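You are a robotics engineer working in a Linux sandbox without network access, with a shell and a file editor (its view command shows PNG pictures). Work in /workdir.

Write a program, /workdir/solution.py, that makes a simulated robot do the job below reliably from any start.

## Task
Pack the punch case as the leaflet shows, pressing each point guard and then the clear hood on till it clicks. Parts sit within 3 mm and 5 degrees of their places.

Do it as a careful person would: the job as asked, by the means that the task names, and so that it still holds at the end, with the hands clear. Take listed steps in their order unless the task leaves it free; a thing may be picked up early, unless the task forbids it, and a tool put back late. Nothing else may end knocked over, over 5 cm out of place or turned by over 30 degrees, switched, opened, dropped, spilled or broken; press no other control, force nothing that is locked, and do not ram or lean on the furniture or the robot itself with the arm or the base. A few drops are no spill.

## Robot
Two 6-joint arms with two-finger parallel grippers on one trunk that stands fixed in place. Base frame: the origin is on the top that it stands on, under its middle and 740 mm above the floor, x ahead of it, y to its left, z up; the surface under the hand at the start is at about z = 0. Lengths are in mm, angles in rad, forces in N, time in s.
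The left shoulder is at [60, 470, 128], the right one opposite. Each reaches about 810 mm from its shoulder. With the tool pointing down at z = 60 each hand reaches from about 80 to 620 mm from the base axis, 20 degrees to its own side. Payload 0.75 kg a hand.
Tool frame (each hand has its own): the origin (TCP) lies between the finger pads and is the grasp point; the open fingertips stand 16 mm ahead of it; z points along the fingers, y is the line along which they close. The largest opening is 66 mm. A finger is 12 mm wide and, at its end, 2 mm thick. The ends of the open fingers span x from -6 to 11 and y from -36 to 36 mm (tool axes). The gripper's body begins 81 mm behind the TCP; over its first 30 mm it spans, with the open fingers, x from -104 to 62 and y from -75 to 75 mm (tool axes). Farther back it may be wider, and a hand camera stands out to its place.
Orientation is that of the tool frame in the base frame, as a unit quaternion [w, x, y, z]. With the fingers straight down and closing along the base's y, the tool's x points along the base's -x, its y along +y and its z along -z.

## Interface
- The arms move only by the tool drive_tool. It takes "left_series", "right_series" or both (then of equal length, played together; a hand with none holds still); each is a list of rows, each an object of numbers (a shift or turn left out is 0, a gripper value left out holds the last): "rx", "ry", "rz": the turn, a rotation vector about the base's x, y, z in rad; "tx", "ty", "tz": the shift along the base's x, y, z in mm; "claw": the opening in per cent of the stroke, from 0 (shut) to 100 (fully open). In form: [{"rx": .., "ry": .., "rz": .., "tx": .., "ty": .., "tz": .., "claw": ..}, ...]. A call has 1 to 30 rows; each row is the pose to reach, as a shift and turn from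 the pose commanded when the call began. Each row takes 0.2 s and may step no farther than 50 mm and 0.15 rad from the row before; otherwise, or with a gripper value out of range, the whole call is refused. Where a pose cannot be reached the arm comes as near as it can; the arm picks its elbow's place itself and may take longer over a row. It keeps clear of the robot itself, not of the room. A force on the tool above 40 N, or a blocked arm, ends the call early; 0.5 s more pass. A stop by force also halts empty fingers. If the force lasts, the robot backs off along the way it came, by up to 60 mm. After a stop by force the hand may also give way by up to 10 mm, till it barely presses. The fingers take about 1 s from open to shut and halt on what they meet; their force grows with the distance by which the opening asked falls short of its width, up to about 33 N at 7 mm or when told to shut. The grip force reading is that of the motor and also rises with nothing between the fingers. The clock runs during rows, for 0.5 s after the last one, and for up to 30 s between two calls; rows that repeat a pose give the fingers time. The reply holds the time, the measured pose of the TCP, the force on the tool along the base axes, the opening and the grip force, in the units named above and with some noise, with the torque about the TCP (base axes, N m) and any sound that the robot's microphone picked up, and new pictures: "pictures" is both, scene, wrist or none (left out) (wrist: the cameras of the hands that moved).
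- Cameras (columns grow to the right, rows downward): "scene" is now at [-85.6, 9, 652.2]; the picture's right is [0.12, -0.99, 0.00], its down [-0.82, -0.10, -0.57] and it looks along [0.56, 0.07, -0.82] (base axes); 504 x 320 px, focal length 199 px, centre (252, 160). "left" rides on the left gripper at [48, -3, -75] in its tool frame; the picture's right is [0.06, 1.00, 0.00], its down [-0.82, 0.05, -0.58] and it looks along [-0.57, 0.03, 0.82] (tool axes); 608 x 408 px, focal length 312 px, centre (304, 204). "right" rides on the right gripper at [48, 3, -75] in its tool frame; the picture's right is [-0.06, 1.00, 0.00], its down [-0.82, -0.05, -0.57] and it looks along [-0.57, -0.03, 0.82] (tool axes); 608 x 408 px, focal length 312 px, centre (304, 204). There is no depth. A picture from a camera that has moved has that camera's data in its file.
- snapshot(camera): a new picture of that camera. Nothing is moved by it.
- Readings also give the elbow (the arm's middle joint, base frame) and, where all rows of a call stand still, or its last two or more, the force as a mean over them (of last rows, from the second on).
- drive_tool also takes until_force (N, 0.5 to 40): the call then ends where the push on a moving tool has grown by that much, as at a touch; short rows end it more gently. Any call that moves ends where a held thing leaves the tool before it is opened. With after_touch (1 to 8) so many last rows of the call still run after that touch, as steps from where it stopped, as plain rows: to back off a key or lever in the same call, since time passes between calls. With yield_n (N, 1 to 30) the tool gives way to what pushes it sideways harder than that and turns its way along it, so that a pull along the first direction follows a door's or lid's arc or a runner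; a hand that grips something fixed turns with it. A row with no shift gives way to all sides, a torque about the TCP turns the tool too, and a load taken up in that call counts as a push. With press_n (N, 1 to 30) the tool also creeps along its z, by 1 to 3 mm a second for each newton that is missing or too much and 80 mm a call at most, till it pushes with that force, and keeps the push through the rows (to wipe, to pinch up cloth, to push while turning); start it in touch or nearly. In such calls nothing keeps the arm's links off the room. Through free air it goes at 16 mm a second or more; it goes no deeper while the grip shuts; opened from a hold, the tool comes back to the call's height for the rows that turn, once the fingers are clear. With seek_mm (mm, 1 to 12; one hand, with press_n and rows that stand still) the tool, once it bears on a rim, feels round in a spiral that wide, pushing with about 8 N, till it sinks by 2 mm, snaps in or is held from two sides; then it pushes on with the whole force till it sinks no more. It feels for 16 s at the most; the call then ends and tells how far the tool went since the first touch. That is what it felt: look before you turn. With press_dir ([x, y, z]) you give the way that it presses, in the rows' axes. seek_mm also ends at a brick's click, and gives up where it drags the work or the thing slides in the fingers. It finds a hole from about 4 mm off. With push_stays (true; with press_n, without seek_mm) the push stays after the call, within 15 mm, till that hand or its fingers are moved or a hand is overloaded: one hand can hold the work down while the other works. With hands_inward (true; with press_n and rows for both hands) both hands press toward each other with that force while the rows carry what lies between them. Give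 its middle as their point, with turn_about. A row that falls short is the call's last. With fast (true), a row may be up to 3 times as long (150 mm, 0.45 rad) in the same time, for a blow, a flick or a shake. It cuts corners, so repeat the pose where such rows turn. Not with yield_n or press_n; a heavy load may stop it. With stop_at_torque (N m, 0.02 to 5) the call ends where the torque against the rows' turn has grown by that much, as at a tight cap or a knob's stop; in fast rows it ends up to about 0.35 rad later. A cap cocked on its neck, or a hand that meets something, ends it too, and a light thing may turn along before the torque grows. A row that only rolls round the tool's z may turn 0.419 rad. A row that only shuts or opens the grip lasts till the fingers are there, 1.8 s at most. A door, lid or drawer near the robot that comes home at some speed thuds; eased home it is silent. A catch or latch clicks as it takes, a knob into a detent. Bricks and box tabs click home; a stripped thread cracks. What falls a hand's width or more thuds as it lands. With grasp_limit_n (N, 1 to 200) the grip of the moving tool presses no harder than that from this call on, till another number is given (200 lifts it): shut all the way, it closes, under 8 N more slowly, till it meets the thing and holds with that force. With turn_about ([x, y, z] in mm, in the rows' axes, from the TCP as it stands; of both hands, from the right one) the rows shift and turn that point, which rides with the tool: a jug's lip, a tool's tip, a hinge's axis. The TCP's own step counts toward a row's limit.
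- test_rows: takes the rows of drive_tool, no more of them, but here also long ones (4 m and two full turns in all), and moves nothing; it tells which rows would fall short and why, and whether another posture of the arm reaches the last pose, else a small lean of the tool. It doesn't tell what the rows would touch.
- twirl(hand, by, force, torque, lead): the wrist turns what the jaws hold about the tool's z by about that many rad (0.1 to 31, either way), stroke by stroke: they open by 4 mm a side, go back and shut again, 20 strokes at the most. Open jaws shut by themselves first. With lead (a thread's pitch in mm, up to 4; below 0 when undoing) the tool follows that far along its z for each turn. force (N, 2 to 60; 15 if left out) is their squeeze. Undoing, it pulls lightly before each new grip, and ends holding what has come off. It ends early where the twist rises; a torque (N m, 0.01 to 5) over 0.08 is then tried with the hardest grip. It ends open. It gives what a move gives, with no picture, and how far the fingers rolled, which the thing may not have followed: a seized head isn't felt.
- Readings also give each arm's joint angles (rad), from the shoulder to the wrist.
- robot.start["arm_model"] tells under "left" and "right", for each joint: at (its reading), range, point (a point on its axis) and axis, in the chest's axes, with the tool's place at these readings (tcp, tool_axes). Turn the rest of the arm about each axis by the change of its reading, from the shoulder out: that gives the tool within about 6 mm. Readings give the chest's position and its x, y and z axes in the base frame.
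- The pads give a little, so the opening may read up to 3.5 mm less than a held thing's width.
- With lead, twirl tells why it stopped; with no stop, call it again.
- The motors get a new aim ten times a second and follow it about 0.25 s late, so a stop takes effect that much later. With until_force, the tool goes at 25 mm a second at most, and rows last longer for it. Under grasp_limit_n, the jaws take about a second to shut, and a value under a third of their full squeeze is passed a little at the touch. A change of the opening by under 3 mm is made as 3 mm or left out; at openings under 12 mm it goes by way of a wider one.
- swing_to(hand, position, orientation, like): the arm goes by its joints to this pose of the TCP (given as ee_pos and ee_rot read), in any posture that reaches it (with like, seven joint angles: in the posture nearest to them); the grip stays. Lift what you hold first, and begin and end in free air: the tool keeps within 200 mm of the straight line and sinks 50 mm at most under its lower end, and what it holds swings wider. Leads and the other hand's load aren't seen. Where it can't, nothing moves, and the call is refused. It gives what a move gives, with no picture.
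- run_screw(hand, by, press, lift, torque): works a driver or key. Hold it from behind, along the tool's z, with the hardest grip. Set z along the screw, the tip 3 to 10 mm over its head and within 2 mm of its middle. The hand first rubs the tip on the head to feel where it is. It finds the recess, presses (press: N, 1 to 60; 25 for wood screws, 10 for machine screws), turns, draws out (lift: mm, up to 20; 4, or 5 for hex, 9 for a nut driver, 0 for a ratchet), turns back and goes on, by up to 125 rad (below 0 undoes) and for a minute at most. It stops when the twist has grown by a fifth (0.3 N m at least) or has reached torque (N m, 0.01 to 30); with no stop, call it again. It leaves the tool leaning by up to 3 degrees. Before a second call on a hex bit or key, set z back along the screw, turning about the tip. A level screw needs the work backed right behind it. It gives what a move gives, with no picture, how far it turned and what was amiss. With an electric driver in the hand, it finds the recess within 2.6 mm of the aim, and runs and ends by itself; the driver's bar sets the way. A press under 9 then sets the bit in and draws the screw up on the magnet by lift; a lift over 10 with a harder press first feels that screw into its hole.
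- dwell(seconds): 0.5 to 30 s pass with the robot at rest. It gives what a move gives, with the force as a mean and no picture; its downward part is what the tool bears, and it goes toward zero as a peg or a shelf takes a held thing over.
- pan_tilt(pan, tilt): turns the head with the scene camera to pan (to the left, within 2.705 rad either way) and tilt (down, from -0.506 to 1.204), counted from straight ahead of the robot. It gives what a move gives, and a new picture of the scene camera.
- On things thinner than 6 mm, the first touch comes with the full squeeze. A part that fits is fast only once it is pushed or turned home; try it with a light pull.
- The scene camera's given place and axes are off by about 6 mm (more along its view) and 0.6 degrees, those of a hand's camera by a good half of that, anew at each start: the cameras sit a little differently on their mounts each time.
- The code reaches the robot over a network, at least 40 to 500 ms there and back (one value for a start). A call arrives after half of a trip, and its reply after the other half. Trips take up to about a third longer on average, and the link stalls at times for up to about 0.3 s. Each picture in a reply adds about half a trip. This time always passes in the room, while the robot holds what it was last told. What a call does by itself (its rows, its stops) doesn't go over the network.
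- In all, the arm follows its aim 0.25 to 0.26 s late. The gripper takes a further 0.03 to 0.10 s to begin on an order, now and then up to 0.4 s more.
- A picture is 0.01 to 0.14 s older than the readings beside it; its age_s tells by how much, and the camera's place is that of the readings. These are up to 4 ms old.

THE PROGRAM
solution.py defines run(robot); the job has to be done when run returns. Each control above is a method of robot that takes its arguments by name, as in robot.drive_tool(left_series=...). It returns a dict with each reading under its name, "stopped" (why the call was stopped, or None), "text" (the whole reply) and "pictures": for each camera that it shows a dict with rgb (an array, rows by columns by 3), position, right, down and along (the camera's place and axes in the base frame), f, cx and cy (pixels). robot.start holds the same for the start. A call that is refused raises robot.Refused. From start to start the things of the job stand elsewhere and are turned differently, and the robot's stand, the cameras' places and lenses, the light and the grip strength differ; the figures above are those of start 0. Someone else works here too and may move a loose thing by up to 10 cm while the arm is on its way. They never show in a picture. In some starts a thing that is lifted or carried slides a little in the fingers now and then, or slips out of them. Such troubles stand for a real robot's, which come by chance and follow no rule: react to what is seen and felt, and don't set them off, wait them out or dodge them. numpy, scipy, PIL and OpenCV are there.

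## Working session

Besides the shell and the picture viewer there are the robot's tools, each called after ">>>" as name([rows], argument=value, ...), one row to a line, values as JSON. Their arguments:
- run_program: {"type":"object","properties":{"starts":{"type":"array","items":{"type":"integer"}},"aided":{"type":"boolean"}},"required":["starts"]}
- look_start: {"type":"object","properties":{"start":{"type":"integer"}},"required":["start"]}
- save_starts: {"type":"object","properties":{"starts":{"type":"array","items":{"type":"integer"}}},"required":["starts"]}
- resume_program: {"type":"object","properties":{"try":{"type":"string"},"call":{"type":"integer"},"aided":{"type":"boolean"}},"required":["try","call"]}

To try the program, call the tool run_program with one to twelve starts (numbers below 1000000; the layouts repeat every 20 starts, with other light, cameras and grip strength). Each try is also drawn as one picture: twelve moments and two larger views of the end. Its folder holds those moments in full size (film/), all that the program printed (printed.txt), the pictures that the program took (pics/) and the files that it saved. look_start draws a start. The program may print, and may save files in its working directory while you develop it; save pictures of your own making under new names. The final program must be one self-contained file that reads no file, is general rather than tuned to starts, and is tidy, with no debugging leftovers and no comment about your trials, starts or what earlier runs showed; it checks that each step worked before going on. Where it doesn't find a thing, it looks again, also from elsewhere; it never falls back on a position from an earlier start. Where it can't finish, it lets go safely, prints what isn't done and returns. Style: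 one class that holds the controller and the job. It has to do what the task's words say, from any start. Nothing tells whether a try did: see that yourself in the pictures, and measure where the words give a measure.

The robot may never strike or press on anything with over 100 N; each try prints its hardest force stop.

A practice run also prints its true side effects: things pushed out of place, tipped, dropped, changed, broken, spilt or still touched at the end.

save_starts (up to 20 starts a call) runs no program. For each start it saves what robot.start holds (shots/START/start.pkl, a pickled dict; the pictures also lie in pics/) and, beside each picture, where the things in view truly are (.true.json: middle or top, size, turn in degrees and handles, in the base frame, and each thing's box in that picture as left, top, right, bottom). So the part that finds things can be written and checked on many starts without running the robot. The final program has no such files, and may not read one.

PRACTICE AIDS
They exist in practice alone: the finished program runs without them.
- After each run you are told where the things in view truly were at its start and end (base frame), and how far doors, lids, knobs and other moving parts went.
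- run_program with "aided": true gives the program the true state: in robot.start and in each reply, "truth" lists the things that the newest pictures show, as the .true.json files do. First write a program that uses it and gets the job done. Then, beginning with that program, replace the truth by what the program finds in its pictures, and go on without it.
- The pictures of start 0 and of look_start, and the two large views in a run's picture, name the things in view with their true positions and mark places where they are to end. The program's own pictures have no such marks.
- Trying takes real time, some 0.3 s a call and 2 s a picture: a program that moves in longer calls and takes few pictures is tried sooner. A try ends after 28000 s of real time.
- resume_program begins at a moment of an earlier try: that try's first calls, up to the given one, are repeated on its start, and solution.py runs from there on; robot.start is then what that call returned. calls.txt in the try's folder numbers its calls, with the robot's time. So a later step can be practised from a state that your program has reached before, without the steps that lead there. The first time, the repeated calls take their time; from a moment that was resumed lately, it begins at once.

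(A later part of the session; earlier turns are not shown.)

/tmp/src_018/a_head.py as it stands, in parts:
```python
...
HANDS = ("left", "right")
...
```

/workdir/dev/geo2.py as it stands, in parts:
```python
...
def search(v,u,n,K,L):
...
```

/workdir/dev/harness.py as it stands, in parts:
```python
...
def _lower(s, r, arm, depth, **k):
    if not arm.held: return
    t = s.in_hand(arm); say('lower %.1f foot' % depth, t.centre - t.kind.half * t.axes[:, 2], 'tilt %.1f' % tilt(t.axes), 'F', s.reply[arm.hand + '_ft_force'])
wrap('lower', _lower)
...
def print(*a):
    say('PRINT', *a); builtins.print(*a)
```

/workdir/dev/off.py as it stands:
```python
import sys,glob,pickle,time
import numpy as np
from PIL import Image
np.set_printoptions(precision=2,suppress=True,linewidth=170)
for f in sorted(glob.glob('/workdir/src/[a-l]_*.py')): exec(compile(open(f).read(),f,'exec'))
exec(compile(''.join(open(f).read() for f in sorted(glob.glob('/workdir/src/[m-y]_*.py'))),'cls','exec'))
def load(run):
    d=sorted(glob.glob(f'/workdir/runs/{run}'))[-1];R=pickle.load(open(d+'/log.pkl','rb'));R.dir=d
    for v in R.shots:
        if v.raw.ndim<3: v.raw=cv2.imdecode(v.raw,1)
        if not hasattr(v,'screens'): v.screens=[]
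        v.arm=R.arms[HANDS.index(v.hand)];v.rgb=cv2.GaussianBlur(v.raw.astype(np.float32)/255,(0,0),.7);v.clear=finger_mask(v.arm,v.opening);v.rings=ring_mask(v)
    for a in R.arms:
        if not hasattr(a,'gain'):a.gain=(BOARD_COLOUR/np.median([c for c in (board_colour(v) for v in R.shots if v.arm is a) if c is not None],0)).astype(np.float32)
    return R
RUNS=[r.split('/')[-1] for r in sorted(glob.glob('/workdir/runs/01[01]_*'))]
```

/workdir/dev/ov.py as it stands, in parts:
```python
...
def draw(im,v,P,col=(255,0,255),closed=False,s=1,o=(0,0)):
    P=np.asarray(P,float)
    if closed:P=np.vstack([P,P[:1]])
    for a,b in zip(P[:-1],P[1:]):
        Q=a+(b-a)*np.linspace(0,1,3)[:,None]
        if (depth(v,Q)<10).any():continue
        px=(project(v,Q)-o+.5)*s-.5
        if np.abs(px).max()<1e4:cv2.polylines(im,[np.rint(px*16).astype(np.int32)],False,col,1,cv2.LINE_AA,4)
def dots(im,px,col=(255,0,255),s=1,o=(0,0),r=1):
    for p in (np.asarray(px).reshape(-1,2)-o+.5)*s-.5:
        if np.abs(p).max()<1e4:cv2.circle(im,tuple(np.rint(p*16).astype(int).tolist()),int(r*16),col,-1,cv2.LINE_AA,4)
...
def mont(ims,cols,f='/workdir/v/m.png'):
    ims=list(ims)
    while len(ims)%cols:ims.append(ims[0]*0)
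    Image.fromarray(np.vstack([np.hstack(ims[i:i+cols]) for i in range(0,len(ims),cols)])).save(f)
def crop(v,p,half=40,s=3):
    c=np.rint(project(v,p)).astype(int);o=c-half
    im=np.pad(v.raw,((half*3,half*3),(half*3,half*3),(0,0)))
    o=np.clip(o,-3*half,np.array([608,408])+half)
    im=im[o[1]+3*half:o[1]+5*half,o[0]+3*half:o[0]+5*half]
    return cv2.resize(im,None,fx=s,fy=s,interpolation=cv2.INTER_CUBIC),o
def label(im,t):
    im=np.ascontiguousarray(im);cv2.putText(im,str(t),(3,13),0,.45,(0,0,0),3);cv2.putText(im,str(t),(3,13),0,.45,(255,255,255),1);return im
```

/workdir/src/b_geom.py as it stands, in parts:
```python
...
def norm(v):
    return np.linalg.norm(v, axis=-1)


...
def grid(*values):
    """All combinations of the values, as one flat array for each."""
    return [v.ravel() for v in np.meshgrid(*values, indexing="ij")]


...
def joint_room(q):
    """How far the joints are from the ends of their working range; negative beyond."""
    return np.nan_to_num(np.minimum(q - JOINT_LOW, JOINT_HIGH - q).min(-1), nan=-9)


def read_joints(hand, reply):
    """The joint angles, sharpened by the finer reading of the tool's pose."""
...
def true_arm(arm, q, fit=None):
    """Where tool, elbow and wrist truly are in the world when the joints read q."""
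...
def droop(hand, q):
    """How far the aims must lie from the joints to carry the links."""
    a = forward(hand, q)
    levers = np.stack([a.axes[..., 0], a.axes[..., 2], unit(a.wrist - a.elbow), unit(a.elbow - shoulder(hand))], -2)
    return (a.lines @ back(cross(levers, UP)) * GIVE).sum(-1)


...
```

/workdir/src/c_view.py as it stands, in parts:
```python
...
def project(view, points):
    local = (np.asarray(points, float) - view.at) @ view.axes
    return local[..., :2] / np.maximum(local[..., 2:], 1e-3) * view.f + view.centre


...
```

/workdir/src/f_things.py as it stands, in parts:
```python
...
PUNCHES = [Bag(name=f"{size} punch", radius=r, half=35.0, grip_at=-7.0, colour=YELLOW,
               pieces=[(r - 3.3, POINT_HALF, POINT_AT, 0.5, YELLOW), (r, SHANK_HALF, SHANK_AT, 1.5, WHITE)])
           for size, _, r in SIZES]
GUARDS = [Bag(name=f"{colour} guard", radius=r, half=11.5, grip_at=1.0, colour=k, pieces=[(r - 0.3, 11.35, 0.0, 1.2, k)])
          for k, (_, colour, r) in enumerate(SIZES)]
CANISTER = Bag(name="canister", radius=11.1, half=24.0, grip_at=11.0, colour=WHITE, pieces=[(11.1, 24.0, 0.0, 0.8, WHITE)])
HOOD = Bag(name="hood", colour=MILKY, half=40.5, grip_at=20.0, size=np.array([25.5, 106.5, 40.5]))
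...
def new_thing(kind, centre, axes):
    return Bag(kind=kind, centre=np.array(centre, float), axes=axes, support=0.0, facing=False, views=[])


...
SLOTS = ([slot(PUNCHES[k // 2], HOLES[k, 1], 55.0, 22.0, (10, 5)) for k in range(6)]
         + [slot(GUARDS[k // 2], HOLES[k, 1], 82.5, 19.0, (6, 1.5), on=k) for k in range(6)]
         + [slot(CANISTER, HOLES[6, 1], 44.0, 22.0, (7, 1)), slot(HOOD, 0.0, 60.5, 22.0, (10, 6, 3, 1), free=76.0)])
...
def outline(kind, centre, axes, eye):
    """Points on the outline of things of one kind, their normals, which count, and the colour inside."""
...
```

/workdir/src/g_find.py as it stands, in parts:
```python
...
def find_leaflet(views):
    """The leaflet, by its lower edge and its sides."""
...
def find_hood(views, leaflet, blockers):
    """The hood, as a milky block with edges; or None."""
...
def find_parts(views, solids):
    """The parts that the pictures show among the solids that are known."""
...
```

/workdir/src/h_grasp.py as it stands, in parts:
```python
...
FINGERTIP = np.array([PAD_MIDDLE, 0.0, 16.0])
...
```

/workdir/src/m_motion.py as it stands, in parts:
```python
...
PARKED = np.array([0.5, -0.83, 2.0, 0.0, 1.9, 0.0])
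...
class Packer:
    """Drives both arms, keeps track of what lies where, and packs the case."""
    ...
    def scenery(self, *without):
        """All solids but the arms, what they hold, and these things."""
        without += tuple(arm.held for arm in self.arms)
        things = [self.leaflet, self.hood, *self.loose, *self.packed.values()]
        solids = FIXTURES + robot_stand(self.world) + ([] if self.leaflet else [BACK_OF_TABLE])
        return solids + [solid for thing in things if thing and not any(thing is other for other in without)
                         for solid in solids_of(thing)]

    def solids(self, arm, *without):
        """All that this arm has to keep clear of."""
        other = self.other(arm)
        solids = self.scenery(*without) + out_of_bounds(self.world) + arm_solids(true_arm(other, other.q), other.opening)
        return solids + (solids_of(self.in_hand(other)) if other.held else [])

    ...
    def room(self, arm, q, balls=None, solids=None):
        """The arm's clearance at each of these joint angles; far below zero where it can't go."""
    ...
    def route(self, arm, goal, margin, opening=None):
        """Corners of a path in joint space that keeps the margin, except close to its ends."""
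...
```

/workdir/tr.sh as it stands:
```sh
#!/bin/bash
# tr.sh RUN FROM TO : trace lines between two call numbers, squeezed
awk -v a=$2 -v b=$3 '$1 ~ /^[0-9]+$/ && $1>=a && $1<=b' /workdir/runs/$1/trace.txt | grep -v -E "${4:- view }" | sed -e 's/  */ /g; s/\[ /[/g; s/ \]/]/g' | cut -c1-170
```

```bash
cd /workdir/dev; cat > t70.py <<'E'
from ov import *
def wire(im,v,c,ax,col):
    S=HOOD.size
    for i,j,k in ((0,1,2),(1,2,0),(2,0,1)):
        for a in(-1,1):
            for b in(-1,1):
                p=np.zeros((2,3));p[:,i]=a;p[:,j]=b;p[:,k]=(-1,1)
                draw(im,v,c+(p*S)@ax.T,col)
if __name__=='__main__':
    R=load(sys.argv[1]); ns=eval(sys.argv[2]); ims=[]
    for m in R.marks:
        if m[0]=='hold' and m[2]=='hood' and len(m[1])==2 and max(R.shots[k].n for k in m[1]) in ns:
            for k in m[1]:
                v=R.shots[k]; im=v.raw.copy()
                for p in m[3]+(np.stack(grid((-1,1),(-1,1),(-1,1)),-1)*HOOD.size)@m[4].T: dots(im,project(v,p),(255,0,0),r=1.5)
                ims.append(label(im,'%d %s'%(v.n,v.hand)))
    mont(ims,2)
E
python3 t70.py 028_start4 "(629,633,640)"
```

```text
(no output)
```

View /workdir/v/m.png

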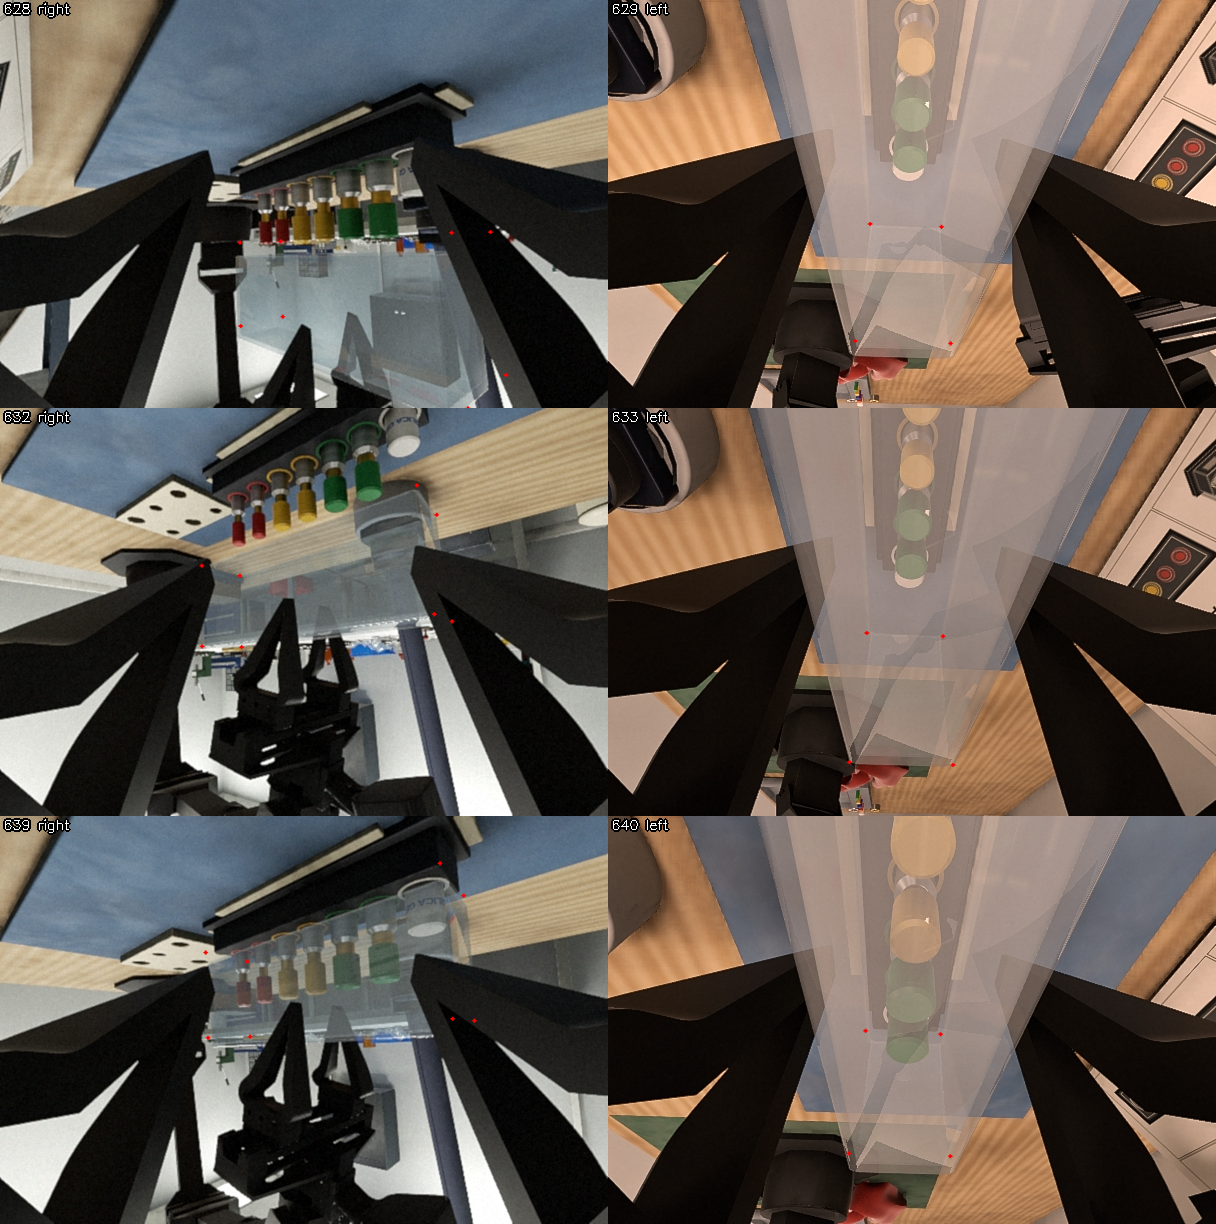

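```bash
cd /workdir/dev; cat > t71.py <<'E'
from t70 import *
R=load(sys.argv[1]); ns=eval(sys.argv[2]); ims=[]
for m in R.marks:
    if m[0]=='hold' and m[2]=='hood' and max(R.shots[k].n for k in m[1]) in ns:
        v=R.shots[max(m[1],key=lambda k:R.shots[k].n)]
        im=cv2.resize(v.raw[130:408,190:420],None,fx=1.75,fy=1.75,interpolation=cv2.INTER_CUBIC)
        im=np.uint8(np.clip((im.astype(float)-im.mean())*1.8+128,0,255))
        for p in m[3]+(np.stack(grid((-1,1),(-1,1),(-1,1)),-1)*HOOD.size)@m[4].T: dots(im,project(v,p),(255,0,0),1.75,(190,130),r=1.5)
        ims.append(label(im,'%d %s'%(v.n,v.hand)))
mont(ims,3)
E
python3 t71.py 028_start6 "(646,647,651,652,655,658)"
```

```text
(no output)
```

View /workdir/v/m.png

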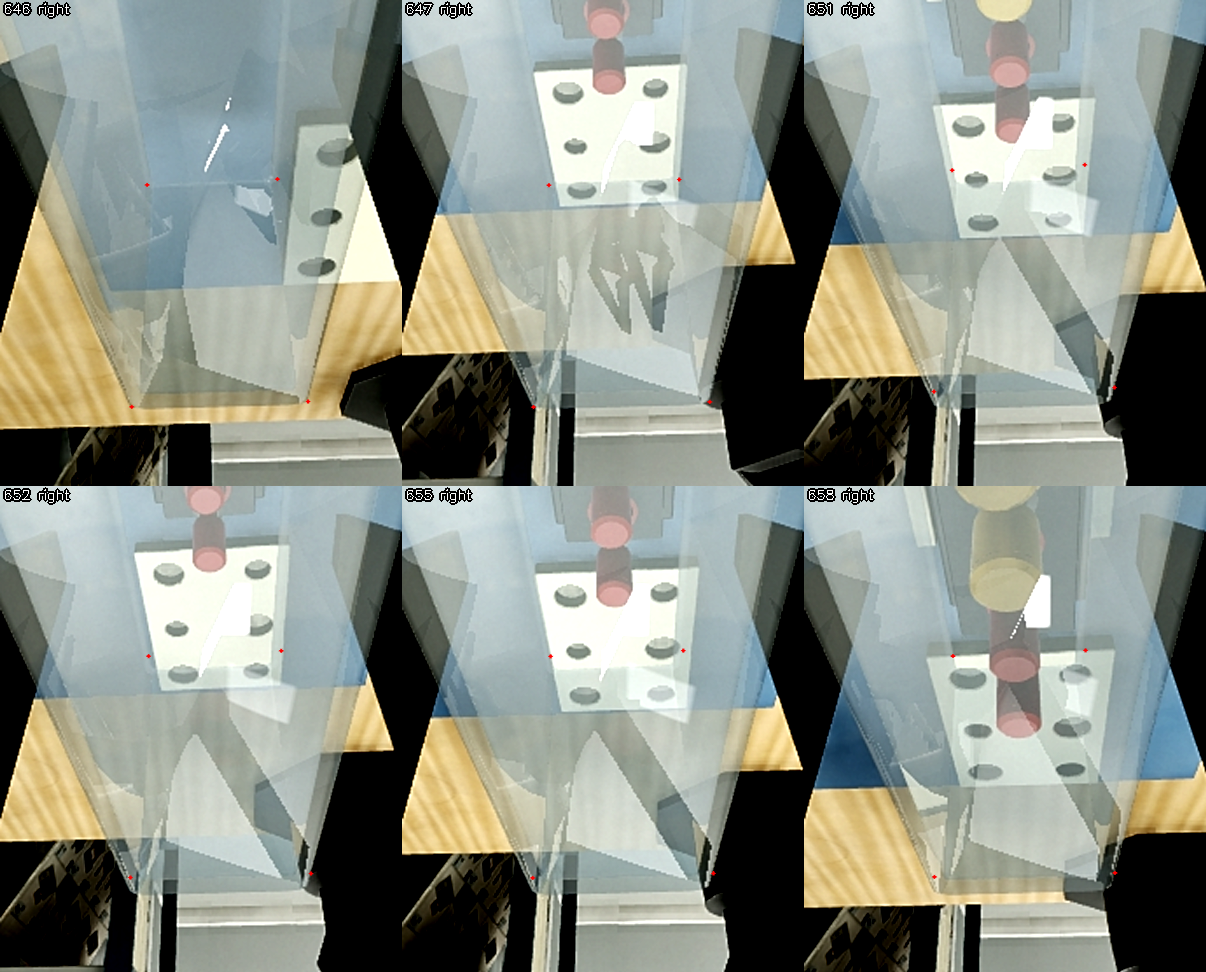

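```bash
cd /workdir; ./tr.sh 028_start10 425 480 ' view |stock' | cut -c1-150; echo; ./tr.sh 028_start15 485 540 ' view |stock' | cut -c1-150
```

```text
425 hold n1 [0.37 0.2 0.4] d [-4.1 -0.3 14.8] turn [-0.3 -0. -0.1] sup 0.81/26 open 50.9
427 hold n2 [0.72 0.65 0.78] d [6.9 0.4 -10.7] turn [-0.1 -0.5 -0.] sup 0.57/107 open 50.9
430 hold n1 [0.39 0.21 0.05] d [0.1 -0.1 -0.5] turn [-0.1 0.8 -0.] sup 0.66/21 open 50.9
434 hold n2 [0.67 0.59 0.56] d [0.2 -0.2 -1.1] turn [-0. 0.1 -0.] sup 0.48/91 open 50.9
436 settle 0.60 [0.16 -1.19 0.33]
437 lower 6.2 foot [-150.15 -100.8 -0.62] tilt 0.8 F [0.7, 4.3, -2.7]
439 grip 62.0 -> 61.8 0.2
443 inspected yellow guard [54.99 -14.96 20.44] [0.48 -0.88 -0.] 0.91 [-0.12 0.57] [4.53 1.97]
443 MOVE yellow guard right w18 lean 33 wd 17 direct
446 settle 0.29 [0.35 -0.26 0.01]
450 settle 1.21 [0.33 0.58 0.85]
451 grip 0 -> 15.5 33.0
452 grip 0 -> 15.5 32.9
453 hold n1 [1.23 0.92 0.71] d [-0. -0.1 -0.2] turn [-0. -0.7 -0.] sup 0.58/17 open 15.5
455 hold n1 [-0.06 -0.26 0.04] d [5.1 -0.1 -6.8] turn [0. 13.7 0.] sup 0.58/15 open 15.5
457 hold n2 [1.67 0.47 1.66] d [-4.7 -0.1 6.7] turn [0. -13.8 0.] sup 0.73/29 open 15.5
458 hold n1 [-0.11 -0.31 0.38] d [9.6 -0.2 16.7] turn [-0.1 21. -0.] sup 0.55/19 open 15.5
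461 hold n2 [1.67 -0.23 1.65] d [-9.3 0.3 -16.5] turn [0.1 -21.3 0.] sup 0.69/29 open 15.5
462 hold n1 [-0.07 -0.27 0.19] d [6. 0.1 -8.6] turn [0. 20. 0.] sup 0.33/13 open 15.5
464 hold n2 [1.72 0.5 1.65] d [-6.2 -0.1 8.5] turn [-0. -20.1 -0.] sup 0.74/30 open 15.5
465 hold n1 [-0.08 -0.28 0.15] d [5.9 0. -4.9] turn [-0. 22.1 0.] sup 0.29/9 open 15.5
467 hold n2 [1.69 0.82 1.55] d [-5.9 -0.1 4.9] turn [0.1 -22. 0.] sup 0.73/31 open 15.5
467 PRINT setback: the yellow guard keeps sliding in the fingers
467 SETBACK <run_path>.Stuck: the yellow guard keeps sliding in the fingers ['fill', 'insert', 'bring']
468 grip 76.9 -> 65.9 0.0
470 hold n1 [2.02 1.87 1.72] d [-0.1 -0.1 -0.1] turn [0. 0.3 0.] sup 0.78/15 open 15.5
472 hold n1 [2.02 1.86 1.71] d [-0.1 -0.2 -0.1] turn [0.1 0.5 0.] sup 0.77/15 open 15.5
474 settle 0.51 [0.45 0.58 0.51]
475 lower 6.0 foot [-41.86 -201.95 11.89] tilt 0.9 F [2.6, 2.0, -1.1]
477 grip 28.0 -> 28.5 0.0

485 hold n1 [2.09 1.9 1.76] d [0.1 -0. 0.1] turn [0. -0.1 -0.] sup 0.74/14 open 18.7
488 hold n2 [3.4 3.33 3.29] d [0.3 -0.1 -0.2] turn [-0. 0.2 0.] sup 0.82/33 open 18.7
490 settle 0.56 [0.04 -0.16 0.56]
491 lower 5.9 foot [36.67 -238.44 22.73] tilt 89.8 F [-9.1, -1.6, 0.4]
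493 grip 31.0 -> 30.9 0.0
498 inspected green guard [32.19 -226.32 21.99] [-0.71 0.71 -0.] 0.88 [0.76 -0.04] [11.33 8.45]
498 MOVE green guard right w27 lean 33 wd 20 direct
500 settle 0.59 [0.24 0.86 -1.65]
505 settle 0.69 [0.55 0.01 -0.23]
506 grip 0 -> 18.4 33.3
507 grip 0 -> 18.4 32.9
508 hold n1 [0.5 0.3 0.86] d [-1.2 -0.2 1.4] turn [0. -2. 0.] sup 0.74/19 open 18.4
511 hold n1 [0.07 -0.17 0.29] d [2.4 0.2 -5.7] turn [-0. -3. -0.] sup 0.00/0 open 18.4
514 hold n2 [1.27 1.18 1.11] d [-0.7 -0. 3.9] turn [-0. 5.5 -0.] sup 0.69/20 open 18.4
515 hold n1 [-0.13 -0.33 0.2] d [5.4 0. -8.6] turn [0. 13.7 -0.] sup 0.66/20 open 18.4
517 hold n2 [1.23 -0.15 1.15] d [-5.3 0. 8.6] turn [0. -13.8 0.] sup 0.81/20 open 18.4
518 hold n1 [-0.13 -0.33 0.43] d [4.8 0.1 -6.7] turn [0. 13.5 0.] sup 0.75/21 open 18.4
520 hold n2 [1.4 0.26 1.19] d [-4.6 0. 6.8] turn [-0.1 -14.3 -0.] sup 0.79/22 open 18.4
521 hold n1 [-0.11 -0.31 0.22] d [3.6 0. -7.5] turn [-0. -5. 0.] sup 0.00/0 open 18.4
523 hold n2 [1.26 0.13 1.37] d [-3.8 -0.2 6.7] turn [0. 1.1 0.] sup 0.71/27 open 18.4
523 PRINT setback: the green guard keeps sliding in the fingers
523 SETBACK <run_path>.Stuck: the green guard keeps sliding in the fingers ['fill', 'insert', 'bring']
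524 grip 77.0 -> 66.0 0.1
527 hold n1 [1.63 0.77 0.74] d [-0.1 -0.3 -0.] turn [0. 1.3 0.] sup 0.78/19 open 18.4
529 hold n1 [1.66 0.8 0.77] d [-0.1 -0.4 -0.1] turn [0. 1.3 0.] sup 0.75/18 open 18.4
531 settle 0.26 [-0.41 0.05 -0.01]
532 lower 6.5 foot [-70.27 -181.29 13.18] tilt 0.7 F [-1.6, -7.8, -0.9]
534 grip 31.0 -> 31.3 0.1
```

```bash
cd /workdir; python3 - <<'E'
import glob,re
import numpy as np
for f in sorted(glob.glob('runs/0[12]*/trace.txt')):
    if not re.search(r'0(17|18|28)_',f): continue
    kind=''
    for l in open(f):
        if ' MOVE ' in l: kind=' '.join(l.split()[2:4])
        m=re.search(r'hold n(\d).* d \[(.*?)\] turn \[(.*?)\]',l)
        if m:
            d=np.array(m[2].split(),float);t=np.array(m[3].split(),float)
            if np.linalg.norm(d)>3 or abs(t).max()>6: print(f.split('/')[1],kind,re.sub(' +',' ',l.strip())[:130])
        if 'slipped' in l or 'slid th' in l:
            if 'PRINT' in l: print(f,l.strip())
E
```

```text
018_start0 small punch 64 hold n1 [ 0. -0.19 1.2 ] d [-3.5 0. 24.2] turn [-0.1 2.1 0. ] sup 0.68/24 open 6.8
018_start0 small punch 71 hold n2 [1.03 1.07 1.52] d [ 4. -0.1 -5.2] turn [ 0.1 -3.2 0. ] sup 0.83/40 open 6.8
018_start0 yellow guard 352 hold n1 [0.58 0.38 0.83] d [ 2. -0.1 0.7] turn [ 0. 13. 0.] sup 0.71/18 open 15.6
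018_start0 yellow guard 355 hold n1 [-0.22 -0.42 0.17] d [ 4.1 -0. -7.3] turn [-0. 5. 0.] sup 0.00/0 open 15.6
018_start0 yellow guard 359 hold n2 [0.6 0.74 1.64] d [-5.6 -0. 3.8] turn [ -0. -18.6 -0. ] sup 0.63/17 open 15.6
018_start14 small punch 47 hold n1 [0.3 0.19 1.33] d [-2.1 -0.2 18.5] turn [-0.1 9.1 -0. ] sup 0.62/30 open 12.7
018_start14 small punch 52 hold n2 [1.51 1.45 1.91] d [ 1.8 -0.1 -8.2] turn [ -0.5 -10.9 0.1] sup 0.68/42 open 12.7
018_start14 large punch 170 hold n1 [-0.16 -0.36 1.04] d [ 5.8 0.1 24. ] turn [-0.1 0.8 0. ] sup 0.46/28 open 13.0
018_start9 yellow guard 453 hold n1 [1.21 0.97 1.29] d [ 3.7 -0. 0.7] turn [ 0. 31.9 0. ] sup 0.67/18 open 15.5
018_start9 yellow guard 456 hold n1 [1.05 0.85 1.18] d [ 1.7 0. -10.4] turn [-0. 10. 0.] sup 0.00/0 open 15.4
028_start10 yellow guard 425 hold n1 [0.37 0.2 0.4 ] d [-4.1 -0.3 14.8] turn [-0.3 -0. -0.1] sup 0.81/26 open 50.9
028_start10 yellow guard 427 hold n2 [0.72 0.65 0.78] d [ 6.9 0.4 -10.7] turn [-0.1 -0.5 -0. ] sup 0.57/107 open 50.9
028_start10 yellow guard 455 hold n1 [-0.06 -0.26 0.04] d [ 5.1 -0.1 -6.8] turn [ 0. 13.7 0. ] sup 0.58/15 open 15.5
028_start10 yellow guard 457 hold n2 [1.67 0.47 1.66] d [-4.7 -0.1 6.7] turn [ 0. -13.8 0. ] sup 0.73/29 open 15.5
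028_start10 yellow guard 458 hold n1 [-0.11 -0.31 0.38] d [ 9.6 -0.2 16.7] turn [-0.1 21. -0. ] sup 0.55/19 open 15.5
028_start10 yellow guard 461 hold n2 [ 1.67 -0.23 1.65] d [ -9.3 0.3 -16.5] turn [ 0.1 -21.3 0. ] sup 0.69/29 open 15.5
028_start10 yellow guard 462 hold n1 [-0.07 -0.27 0.19] d [ 6. 0.1 -8.6] turn [ 0. 20. 0.] sup 0.33/13 open 15.5
028_start10 yellow guard 464 hold n2 [1.72 0.5 1.65] d [-6.2 -0.1 8.5] turn [ -0. -20.1 -0. ] sup 0.74/30 open 15.5
028_start10 yellow guard 465 hold n1 [-0.08 -0.28 0.15] d [ 5.9 0. -4.9] turn [-0. 22.1 0. ] sup 0.29/9 open 15.5
028_start10 yellow guard 467 hold n2 [1.69 0.82 1.55] d [-5.9 -0.1 4.9] turn [ 0.1 -22. 0. ] sup 0.73/31 open 15.5
028_start15 green guard 511 hold n1 [ 0.07 -0.17 0.29] d [ 2.4 0.2 -5.7] turn [-0. -3. -0.] sup 0.00/0 open 18.4
028_start15 green guard 514 hold n2 [1.27 1.18 1.11] d [-0.7 -0. 3.9] turn [-0. 5.5 -0. ] sup 0.69/20 open 18.4
028_start15 green guard 515 hold n1 [-0.13 -0.33 0.2 ] d [ 5.4 0. -8.6] turn [ 0. 13.7 -0. ] sup 0.66/20 open 18.4
028_start15 green guard 517 hold n2 [ 1.23 -0.15 1.15] d [-5.3 0. 8.6] turn [ 0. -13.8 0. ] sup 0.81/20 open 18.4
028_start15 green guard 518 hold n1 [-0.13 -0.33 0.43] d [ 4.8 0.1 -6.7] turn [ 0. 13.5 0. ] sup 0.75/21 open 18.4
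028_start15 green guard 520 hold n2 [1.4 0.26 1.19] d [-4.6 0. 6.8] turn [ -0.1 -14.3 -0. ] sup 0.79/22 open 18.4
028_start15 green guard 521 hold n1 [-0.11 -0.31 0.22] d [ 3.6 0. -7.5] turn [-0. -5. 0.] sup 0.00/0 open 18.4
028_start15 green guard 523 hold n2 [1.26 0.13 1.37] d [-3.8 -0.2 6.7] turn [0. 1.1 0. ] sup 0.71/27 open 18.4
028_start15 hood right 714 hold n2 [0.41 0.39 0.46] d [-0.4 -0. 6.1] turn [ 0.1 1.8 -0.1] sup 0.39/121 open 50.7
028_start15 hood right 722 hold n2 [0.34 0.29 0.35] d [ 5.9 -0. -8.6] turn [-0.2 11.3 0.1] sup 0.36/66 open 50.7
028_start15 hood right 731 hold n1 [ 0.01 0.09 -0.07] d [ 2.5 -0. 2.2] turn [ 0.1 -0.3 -0.1] sup 0.33/28 open 50.7
028_start15 hood right 737 hold n2 [0.45 0.39 0.56] d [-5. -0. 0.3] turn [ 0.1 -3.7 -0.1] sup 0.37/114 open 50.7
028_start4 yellow guard 383 hold n1 [1.51 1.4 1.61] d [ 5.5 -0.1 -3.7] turn [ 0. 31.9 0. ] sup 0.63/17 open 15.6
028_start4 yellow guard 386 hold n2 [3.27 1.52 3.21] d [-5.6 0.1 3.3] turn [ -0.1 -32.9 -0. ] sup 0.76/31 open 15.6
028_start4 yellow guard 387 hold n1 [1.37 1.17 1.85] d [ 5.7 -0.1 -3.4] turn [ 0. 32.5 -0. ] sup 0.67/18 open 15.6
028_start4 yellow guard 389 hold n2 [3.32 1.72 3.21] d [-5.7 0.2 3.4] turn [ -0.1 -33.2 0. ] sup 0.76/30 open 15.6
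028_start4 yellow guard 390 hold n1 [1.48 1.15 1.65] d [ 5.6 -0.1 -3.3] turn [ 0.1 33.1 -0.1] sup 0.65/18 open 15.6
028_start4 yellow guard 392 hold n2 [3.17 2.11 3.11] d [-5.7 0. 3.2] turn [ -0.2 -33.2 0. ] sup 0.76/28 open 15.6
028_start4 hood left 629 hold n2 [0.52 0.56 0.59] d [-7.6 0.3 13.3] turn [ 0.2 -0.7 -0. ] sup 0.43/112 open 50.9
028_start4 hood left 633 hold n2 [0.52 0.45 0.57] d [ 7.4 -0.2 -12.8] turn [-0. 0.8 0. ] sup 0.60/93 open 50.9
028_start4 hood left 640 hold n2 [0.65 0.61 0.76] d [ 3.6 -0.5 7. ] turn [ 0.1 -0.1 -0. ] sup 0.46/96 open 50.9
028_start6 yellow guard 363 hold n1 [0.59 0.39 0.77] d [ 1.5 -0.1 0.6] turn [ 0. 10. 0.] sup 0.63/16 open 15.5
028_start6 yellow guard 373 hold n2 [0.97 0.88 1.46] d [-1.4 -0.1 -0.5] turn [ 0.1 -15. 0.1] sup 0.70/30 open 15.5
028_start6 hood right 651 hold n2 [0.57 0.59 0.6 ] d [7.1 0. 0.6] turn [-0.6 -0.1 0.1] sup 0.48/90 open 50.8
```

```bash
cd /workdir; ./tr.sh 028_start15 655 785 ' view |stock|both' | cut -c1-150; echo; ./tr.sh 028_start16 380 402 ' view |stock' | cut -c1-150;  ./tr.sh 028_start6 360 380 ' view |stock' | cut -c1-150
```

```text
656 IN 12 True [-0.02 -0.01 -0.] tilt 0.2 sup 0.77/23
656 === slot 13
661 hood [121.95 -58.96 36.59] [0.98 -0.18 0.] yaw -10.6 sup 1.25
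665 closed True 4.2742289477381075
665 SWING [0. 0. 30.5] [116. -40. 83. 0. 1. -0.5] {'roll': 12, 'lean': 35, 'skew': 20, 'twist': -90, 'tip': -7}
669 still hood True 2 0.62/143
671 settle 0.67 [-0.72 0.35 -0.8]
673 settle 0.71 [0.58 0.04 -0.85]
693 hood [118.77 -39.7 51.91] [0. -0. 1.] yaw 0.4 sup 1.00
700 settle 0.74 [-0.52 0.29 -0.65]
701 touch [118.77 -39.7 92.41] 8 [119.2 -39.52 94.92]
702 closed True False
702 MOVE hood right w31 lean -36 wd 51 direct
703 still hood True 1 0.47/35
704 settle 0.56 [0.81 -0.24 -0.46]
707 settle 0.95 [-0.18 0.74 0.56]
708 grip 0 -> 50.7 32.6
709 grip 0 -> 50.7 32.6
710 hold n1 [0.13 -0.07 0.07] d [-0.1 0. -0.1] turn [0. -0.3 -0.] sup 0.34/30 open 50.7
711 hold n1 [0.12 -0.08 0.1] d [-0.1 -0. -0.1] turn [-0. -0.2 0.] sup 0.31/31 open 50.7
714 hold n2 [0.41 0.39 0.46] d [-0.4 -0. 6.1] turn [0.1 1.8 -0.1] sup 0.39/121 open 50.7
715 hold n1 [0.37 0.17 0.1] d [0.1 0.2 0.1] turn [0.1 -0.3 -0.] sup 0.42/33 open 50.7
718 hold n2 [0.49 0.42 0.4] d [0. 0. 0.1] turn [-0.3 -0.2 0.2] sup 0.33/116 open 50.7
719 settle 0.78 [0.33 0.65 2.34]
722 hold n2 [0.34 0.29 0.35] d [5.9 -0. -8.6] turn [-0.2 11.3 0.1] sup 0.36/66 open 50.7
727 PRINT setback: the hand is held off its place
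727 SETBACK <run_path>.Stuck: the hand is held off its place ['fill', 'insert', 'settle']
728 grip 77.0 -> 66.0 0.1
731 hold n1 [0.01 0.09 -0.07] d [2.5 -0. 2.2] turn [0.1 -0.3 -0.1] sup 0.33/28 open 50.7
733 hold n2 [0.27 0.48 0.48] d [-0.3 -0. 0.7] turn [0. -0.3 -0.] sup 0.37/110 open 50.7
734 hold n1 [0.18 0.06 -0.07] d [0.4 -0. 0.3] turn [0. 0.1 -0.] sup 0.17/28 open 50.7
737 hold n2 [0.45 0.39 0.56] d [-5. -0. 0.3] turn [0.1 -3.7 -0.1] sup 0.37/114 open 50.7
738 hold n1 [0.1 0.03 -0.01] d [0.1 -0. 0.1] turn [-0. 0.3 0.] sup 0.11/29 open 50.7
741 hold n2 [0.62 0.63 0.64] d [-1.5 -0.1 -2.1] turn [0.4 0.2 -0.3] sup 0.57/107 open 50.7
742 settle 0.85 [-1.27 -0.47 -0.85]
743 lower 7.4 foot [20.12 -250.78 11.17] tilt 1.0 F [2.1, 0.8, -3.5]
745 grip 62.0 -> 61.9 0.1
769 IN 13 False [2.23 0.35 0.98] tilt 1.6 sup 0.32/347
769 === slot 13
774 hood [21.24 -250.07 51.84] [-0. 0. 1.] yaw -89.3 sup 0.99
779 settle 1.00 [0.79 0.13 -0.17]
780 touch [21.24 -250.07 92.34] 8 [20.34 -250.21 93.06]
781 closed True False
781 MOVE hood right w33 lean 12 wd 51 direct
783 still hood True 1 0.62/37
784 settle 0.35 [0.48 -0.18 -1.05]

380 settle 0.57 [-0.21 0.21 -0.85]
381 touch [-0.44 29.14 94.91] 1 [-0.62 29.01 95.8]
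382 tip [-0.54 28.79 95.44] [1.6, 3.7, 6.6] lag [0. 17. 6. -2. 3. 0.]
383 tip [-0.48 28.08 95.13] [5.4, 9.5, 13.4] lag [0. 27. 11. -0. 2. 0.]
384 TEXT heard: snap
384 tip [-1.29 27.17 93.93] [4.2, 10.5, 18.7] lag [0. 40. 10. -1. 5. 0.]
385 tip [-1.14 27.14 96.21] [-4.5, -10.2, -5.6] lag [-0. 1. -4. 0. -4. -0.]
389 IN 8 True [-0.27 0.23 -0.36] tilt 0.1 sup 0.81/56
389 === slot 9
390 inspected yellow guard [-125.65 54.74 9.11] [0.86 -0.51 -0.] 0.87 [0. 0.85] [0. 3.49]
390 MOVE yellow guard right w16 lean 114 wd 17 ('via', array([-80. , -240. , 20.5]), array([-0.71, 0.71, 0.]))
393 settle 0.73 [0.35 -1.04 -0.97]
397 PRINT setback: the hand is held off its place
397 SETBACK <run_path>.Stuck: the hand is held off its place ['fill', 'take', 'settle']
398 grip 76.5 -> 65.5 0.0
399 grip 38.5 -> 38.5 0.0
360 settle 0.79 [0. 0.32 0.56]
361 grip 0 -> 15.5 33.0
362 grip 0 -> 15.5 33.6
363 hold n1 [0.59 0.39 0.77] d [1.5 -0.1 0.6] turn [0. 10. 0.] sup 0.63/16 open 15.5
366 hold n2 [2.1 1.98 2.46] d [0.1 -0.5 -0.8] turn [-0. 1.2 -0.] sup 0.60/36 open 15.5
369 hold n1 [0.03 -0.18 -0.04] d [0.3 -0. 0.1] turn [-0. -0. -0.] sup 0.63/10 open 15.5
373 hold n2 [0.97 0.88 1.46] d [-1.4 -0.1 -0.5] turn [0.1 -15. 0.1] sup 0.70/30 open 15.5
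374 hold n1 [0.15 -0.05 -0.08] d [-0.1 0.1 -0.] turn [0. -0.1 0.] sup 0.37/8 open 15.5
377 hold n2 [1.41 1.35 1.3] d [-0.1 0.2 0.2] turn [0.1 0.6 0.1] sup 0.70/25 open 15.5
379 settle 0.81 [0.19 -0.21 -0.39]
380 lower 11.4 foot [-1.07 28.13 80.87] tilt 1.4 F [0.9, 3.0, -2.6]
```

```bash
cd /workdir/dev; grep stock ../runs/028_start17/trace.txt | head -20; cat > t72.py <<'E'
from off import *
import re
def packer(run,n=None):
    R=load(run);p=Packer.__new__(Packer);p.random=np.random.default_rng(0);p.world=R.world;p.arms=R.arms
    for a in p.arms:a.world=R.world;a.held=None;a.sights=[]
    p.leaflet,p.hood,p.loose,p.packed=None,None,[],{};p.views=R.shots[:16];p.done=set();p.setbacks=0
    p.leaflet=find_leaflet(p.views);p.hood=find_hood(p.views,p.leaflet,p.scenery());p.loose=find_parts(p.views,p.scenery())
    if n:
        e=R.log[n][2]
        for a in p.arms:a.q=read_joints(a.hand,e);a.opening=e[a.hand+'_opening']
    return R,p
if __name__=='__main__':
    R,p=packer('028_start17',140)
    for a in p.arms:
        print(a.hand,a.q,true_arm(a,a.q).tcp,true_arm(a,a.q).axes[:,2],p.room(a,a.q),p.room(a,PARKED),joint_room(a.q))
        print(p.route(a,PARKED,16))
    a=p.arms[1]
    path=np.linspace(a.q,PARKED,12);print(p.room(a,path),true_arm(a,path).tcp)
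    for s in p.solids(a):
        r=p.room(a,a.q,solids=[s])
        if r<39:print(r,s.centre,s.half)
E
python3 t72.py
```

```text
29 stock leaflet [266.  -0. 136.] [ 0.5 -0.   0.9] 0.92
29 stock hood [125.  75.  37.] [1.  0.1 0. ] 0.94
29 stock red guard [-95. -25.  19.] [-0.3  0.9 -0. ] 0.94
29 stock medium punch [ 26. 157.  48.] [ 0. -0.  1.] 0.89
29 stock small punch [-26. 157.  47.] [ 0. -0.  1.] 0.88
29 stock yellow guard [-108. -145.   21.] [ 0.9  0.5 -0. ] 0.89
29 stock small punch [ 26. 205.  47.] [ 0. -0.  1.] 0.85
29 stock large punch [-26. 205.  47.] [ 0. -0.  1.] 0.82
29 stock yellow guard [  42. -210.   21.] [0.1 1.  0. ] 0.91
29 stock large punch [ 94. 275.  47.] [-0. -0.  1.] 0.77
29 stock red guard [-141. -223.    7.] [ 0.2  1.  -0. ] 0.85
29 stock canister [ 117. -206.   36.] [-0. -0.  1.] 0.86
29 stock green guard [  58. -277.   23.] [0. 0. 1.] 0.84
29 stock medium punch [-26. 253.  47.] [ 0. -0.  1.] 0.70
29 stock green guard [ 162. -151.   11.] [0. 0. 1.] 0.74
143 SETBACK <run_path>.Stuck: no way there ['take_stock', 'park', 'travel']
145 SETBACK <run_path>.Stuck: no way there ['take_stock', 'park', 'travel']
147 SETBACK <run_path>.Stuck: no way there ['take_stock', 'park', 'travel']
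149 SETBACK <run_path>.Stuck: no way there ['take_stock', 'park', 'travel']
151 SETBACK <run_path>.Stuck: no way there ['take_stock', 'park', 'travel']
left [ 1.12  0.64  1.    0.04  1.34 -0.14] [  1.68  -3.18 118.09] [ 0.07 -0.19 -0.98] [31.96] [40.] 0.18133893461432915
[array([ 0.5 , -0.83,  2.  ,  0.  ,  1.9 ,  0.  ])]
right [ 1.5   0.87  0.97 -0.97  1.04  1.42] [-52.37 189.05  67.91] [ 0.7   0.33 -0.63] [-0.58] [40.] 0.15380750929115916
None
[ -0.58 -21.   -36.89 -49.55 -40.06 -27.9   26.62  40.    40.    40.    40.    40.  ] [[ -52.37  189.05   67.91]
 [  -5.67  140.08  116.92]
 [  29.63   82.92  160.89]
 [  52.47   20.48  199.39]
 [  62.5   -44.34  232.12]
 [  60.   -108.71  258.88]
 [  45.86 -170.04  279.57]
 [  21.45 -226.1   294.2 ]
 [ -11.44 -275.09  302.84]
 [ -50.74 -315.7   305.64]
 [ -94.21 -347.14  302.82]
 [-139.52 -369.16  294.66]]
[38.79] [20.  0.  6.] [130. 290.   6.]
[28.79] [  0. 205.  17.] [44. 66.  5.]
[31.28] [-332.46   36.12  380.  ] [ 36.   273.32]
[-0.4] [-25.87 157.21  67.73] [ 3.7 16. ]
[-0.58] [-25.9  157.22  31.23] [ 7.  20.5]
[28.29] [-25.87 205.24  67.94] [ 6.7 16. ]
[25.9] [-25.89 205.28  31.44] [10.  20.5]
[34.96] [-25.92 253.01  67.7 ] [ 5.2 16. ]
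[32.45] [-25.95 253.04  31.2 ] [ 8.5 20.5]
[33.77] [-76.04 169.18 323.38] [ 42. 185.]
```

```bash
cd /workdir/dev; cat > t73.py <<'E'
from t72 import *
R,p=packer('028_start17',140)
p.loose=[t for t in p.loose if t.kind not in PUNCHES[:2]]
p.packed={k:new_thing(SLOTS[k].kind,SLOTS[k].centre,np.eye(3)) for k in range(4)}
for a in p.arms:
    print(a.hand,a.q,p.room(a,a.q),p.route(a,PARKED,16))
a=p.arms[1]
t=true_arm(a,a.q);print(t.elbow,t.wrist);t=true_arm(p.arms[0],p.arms[0].q);print(t.elbow,t.wrist)
for n in (137,138,139,140): print(n,read_joints('right',R.log[n][2]))
path=np.linspace(a.q,read_joints('right',R.log[139][2]),12);print(p.room(a,path))
path=np.linspace(a.q,PARKED,12);print(p.room(a,path))
t0=time.time();p.room(a,np.linspace(a.q,PARKED,20));print(time.time()-t0)
E
python3 t73.py
```

```text
left [ 1.12  0.64  1.    0.04  1.34 -0.14] [12.8] [array([ 0.5 , -0.83,  2.  ,  0.  ,  1.9 ,  0.  ])]
right [ 1.5   0.87  0.97 -0.97  1.04  1.42] [25.9] None
[-217.88 -165.13  274.14] [-192.7   122.8   193.75]
[-140.14  304.46  332.81] [-11.93  33.9  313.94]
137 [ 1.55  0.17  2.12 -1.13  0.89  1.87]
138 [ 1.57  0.2   2.15 -1.28  0.91  2.03]
139 [ 1.51  0.76  1.01 -0.74  1.77  1.99]
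140 [ 1.5   0.87  0.97 -0.97  1.04  1.42]
[25.9  18.17 15.86 20.31 23.34 21.14 19.39 18.23 17.84 18.35 19.88 22.52]
[ 25.9  -21.   -36.89 -49.55 -40.06 -27.9   26.62  40.    40.    40.    40.    40.  ]
0.005233287811279297
```

```bash
cd /workdir/dev; cat > t74.py <<'E'
from off import *
R=load(sys.argv[1]);hand=sys.argv[2];a=R.arms[HANDS.index(hand)];a.world=R.world
for n in range(int(sys.argv[3]),int(sys.argv[4])):
    e=R.log[n][2];q=read_joints(hand,e);t=true_arm(a,q)
    aim=e.get('_aims');aim=aim[HANDS.index(hand)] if aim else q
    print(n,R.log[n][0][:5],t.tcp+t.axes@FINGERTIP,t.axes[:,2],'y',t.axes[:,1],'F',e[hand+'_ft_force'],'lag',((aim-q-droop(hand,q))*1000).round(),e[hand+'_opening'])
print(q)
E
python3 t74.py 028_start16 right 390 402; ../tr.sh 028_start16 400 450 ' view |stock' | cut -c1-150 | head -20
```

```text
390 drive [  1.94 -22.02 118.68] [ 0.02  0.6  -0.8 ] y [-1.    0.03  0.  ] F [1.6, 1.7, -1.7] lag [-0. -5.  1. -1.  4. -1.] 66.1
391 drive [  1.98 -21.69 119.69] [ 0.02  0.6  -0.8 ] y [-1.    0.03  0.  ] F [1.0, 1.9, -0.2] lag [-0. -3.  1. -2.  4. -1.] 66.1
392 drive [-122.93   53.42   35.34] [ 0.35 -0.2  -0.92] y [-0.51 -0.86 -0.  ] F [0.3, 5.9, 1.1] lag [ 1.  1.  4. -2. -4.  1.] 41.0
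393 drive [-122.81   53.79   23.68] [ 0.35 -0.2  -0.91] y [-0.5  -0.87 -0.  ] F [-0.2, 4.4, -1.7] lag [-1.  1.  5.  1. -2.  1.] 28.1
394 drive [-122.46   53.34   10.41] [ 0.35 -0.2  -0.92] y [-0.5  -0.86 -0.01] F [-1.5, -2.0, 1.0] lag [-0.  8.  6. -0. -6.  0.] 28.1
395 drive [-122.12   54.41   10.06] [ 0.35 -0.2  -0.91] y [-0.51 -0.86 -0.01] F [-1.8, -3.3, 6.9] lag [ -0.  16.  10.   2. -10.  -1.] 27.5
396 drive [-122.12   54.3     9.81] [ 0.36 -0.19 -0.91] y [-0.5  -0.87 -0.02] F [-1.5, 0.4, 9.7] lag [-2. 24.  9.  8. -9. -7.] 27.5
397 drive [-122.05   54.4     9.78] [ 0.36 -0.19 -0.91] y [-0.5  -0.87 -0.02] F [-1.5, 0.1, 13.0] lag [ -2.  31.  10.   7. -10.  -4.] 27.5
398 drive [-122.07   54.37    9.83] [ 0.36 -0.19 -0.91] y [-0.5  -0.87 -0.02] F [-2.2, 2.3, 12.6] lag [-2. 32.  9.  7. -9. -5.] 27.5
399 drive [-123.94   53.37   10.2 ] [ 0.36 -0.19 -0.91] y [-0.5  -0.86 -0.02] F [-1.9, -2.0, 1.2] lag [ -4.  33.   9.   2. -15.  -7.] 38.5
400 drive [-124.11   50.91   48.72] [ 0.36 -0.2  -0.91] y [-0.5  -0.87 -0.01] F [0.5, 6.0, -2.1] lag [-0. -1. -8.  1.  5. -3.] 38.7
401 drive [-116.57 -362.72  283.08] [ 0.06  0.03 -1.  ] y [-0.63  0.78 -0.01] F [4.3, 4.1, 7.6] lag [ 0.  2.  5.  0.  1. -0.] 38.7
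[ 0.59 -0.74  1.94 -0.03  1.87 -0.07]
424 IN 9 False [0. 0. 0.] tilt 0.0 sup 0.00/0
424 IN 10 False [0. 0. 0.] tilt 0.0 sup 0.00/0
424 IN 11 False [0. 0. 0.] tilt 0.0 sup 0.00/0
424 IN 12 False [0.41 0.16 -2.89] tilt 0.3 sup 0.21/26
424 === slot 9
425 inspected yellow guard [-125.5 54.01 8.51] [0.86 -0.51 -0.] 0.91 [0. 0.85] [0. 3.22]
425 MOVE yellow guard right w18 lean 90 wd 17 ('via', array([-80. , -240. , 20.5]), array([-0.71, 0.71, 0.]))
430 settle 0.96 [-1.12 -0.89 0.04]
432 settle 1.00 [-0.33 0.72 0.29]
433 grip 0 -> 15.5 33.0
434 grip 0 -> 15.5 33.0
435 hold n1 [1.81 1.62 1.47] d [0.1 -0. -0.1] turn [0. 0.1 0.] sup 0.71/13 open 15.5
437 hold n1 [1.98 1.8 1.65] d [0.1 -0. -0.2] turn [0. 0.1 0.] sup 0.70/13 open 15.5
440 hold n2 [2.97 2.91 2.85] d [0.1 -0. -0.2] turn [0. 0.3 0.] sup 0.79/23 open 15.5
442 settle 0.57 [0.06 0.53 0.57]
443 lower 5.9 foot [-73.27 -249.8 20.66] tilt 90.2 F [-1.5, -4.1, -0.4]
445 grip 28.0 -> 28.4 0.0
450 inspected yellow guard [-80.19 -241.88 20.49] [-0.69 0.72 0.] 0.82 [0.79 -0.05] [5.14 5.77]
450 MOVE yellow guard right w28 lean -41 wd 17 direct
```

```bash
cd /workdir/dev; cat > t75.py <<'E'
from ov import *
K={k.name:k for k in PUNCHES+GUARDS+[CANISTER]}
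R=load(sys.argv[1]); ns=eval(sys.argv[2]); ims=[]
for m in R.marks:
    if m[0]=='hold' and max(R.shots[k].n for k in m[1]) in ns:
        for k in m[1]:
            v=R.shots[k];im,o=crop(v,m[3],50,3)
            pts,_,c,_=outline(K[m[2]],m[3],m[4],v.at);dots(im,project(v,pts[c]),(255,0,255),3,o,1)
            ims.append(label(im,'%d %s'%(v.n,v.hand)))
mont(ims,4)
E
python3 t75.py 028_start6 "(363,366,369,373,377)"; ../tr.sh 028_start6 350 362 ' view |stock' | cut -c1-150
```

```text
350 lower 6.1 foot [99.82 -139.58 20.6] tilt 89.5 F [0.0, 0.2, 0.3]
352 grip 28.0 -> 28.5 0.0
356 inspected yellow guard [99.76 -150.96 20.38] [0. -1. 0.] 0.90 [-0.05 0.77] [5.75 3.71]
356 MOVE yellow guard right w25 lean 33 wd 17 direct
358 settle 0.57 [-0.8 0.29 0.41]
360 settle 0.79 [0. 0.32 0.56]
361 grip 0 -> 15.5 33.0
362 grip 0 -> 15.5 33.6
```

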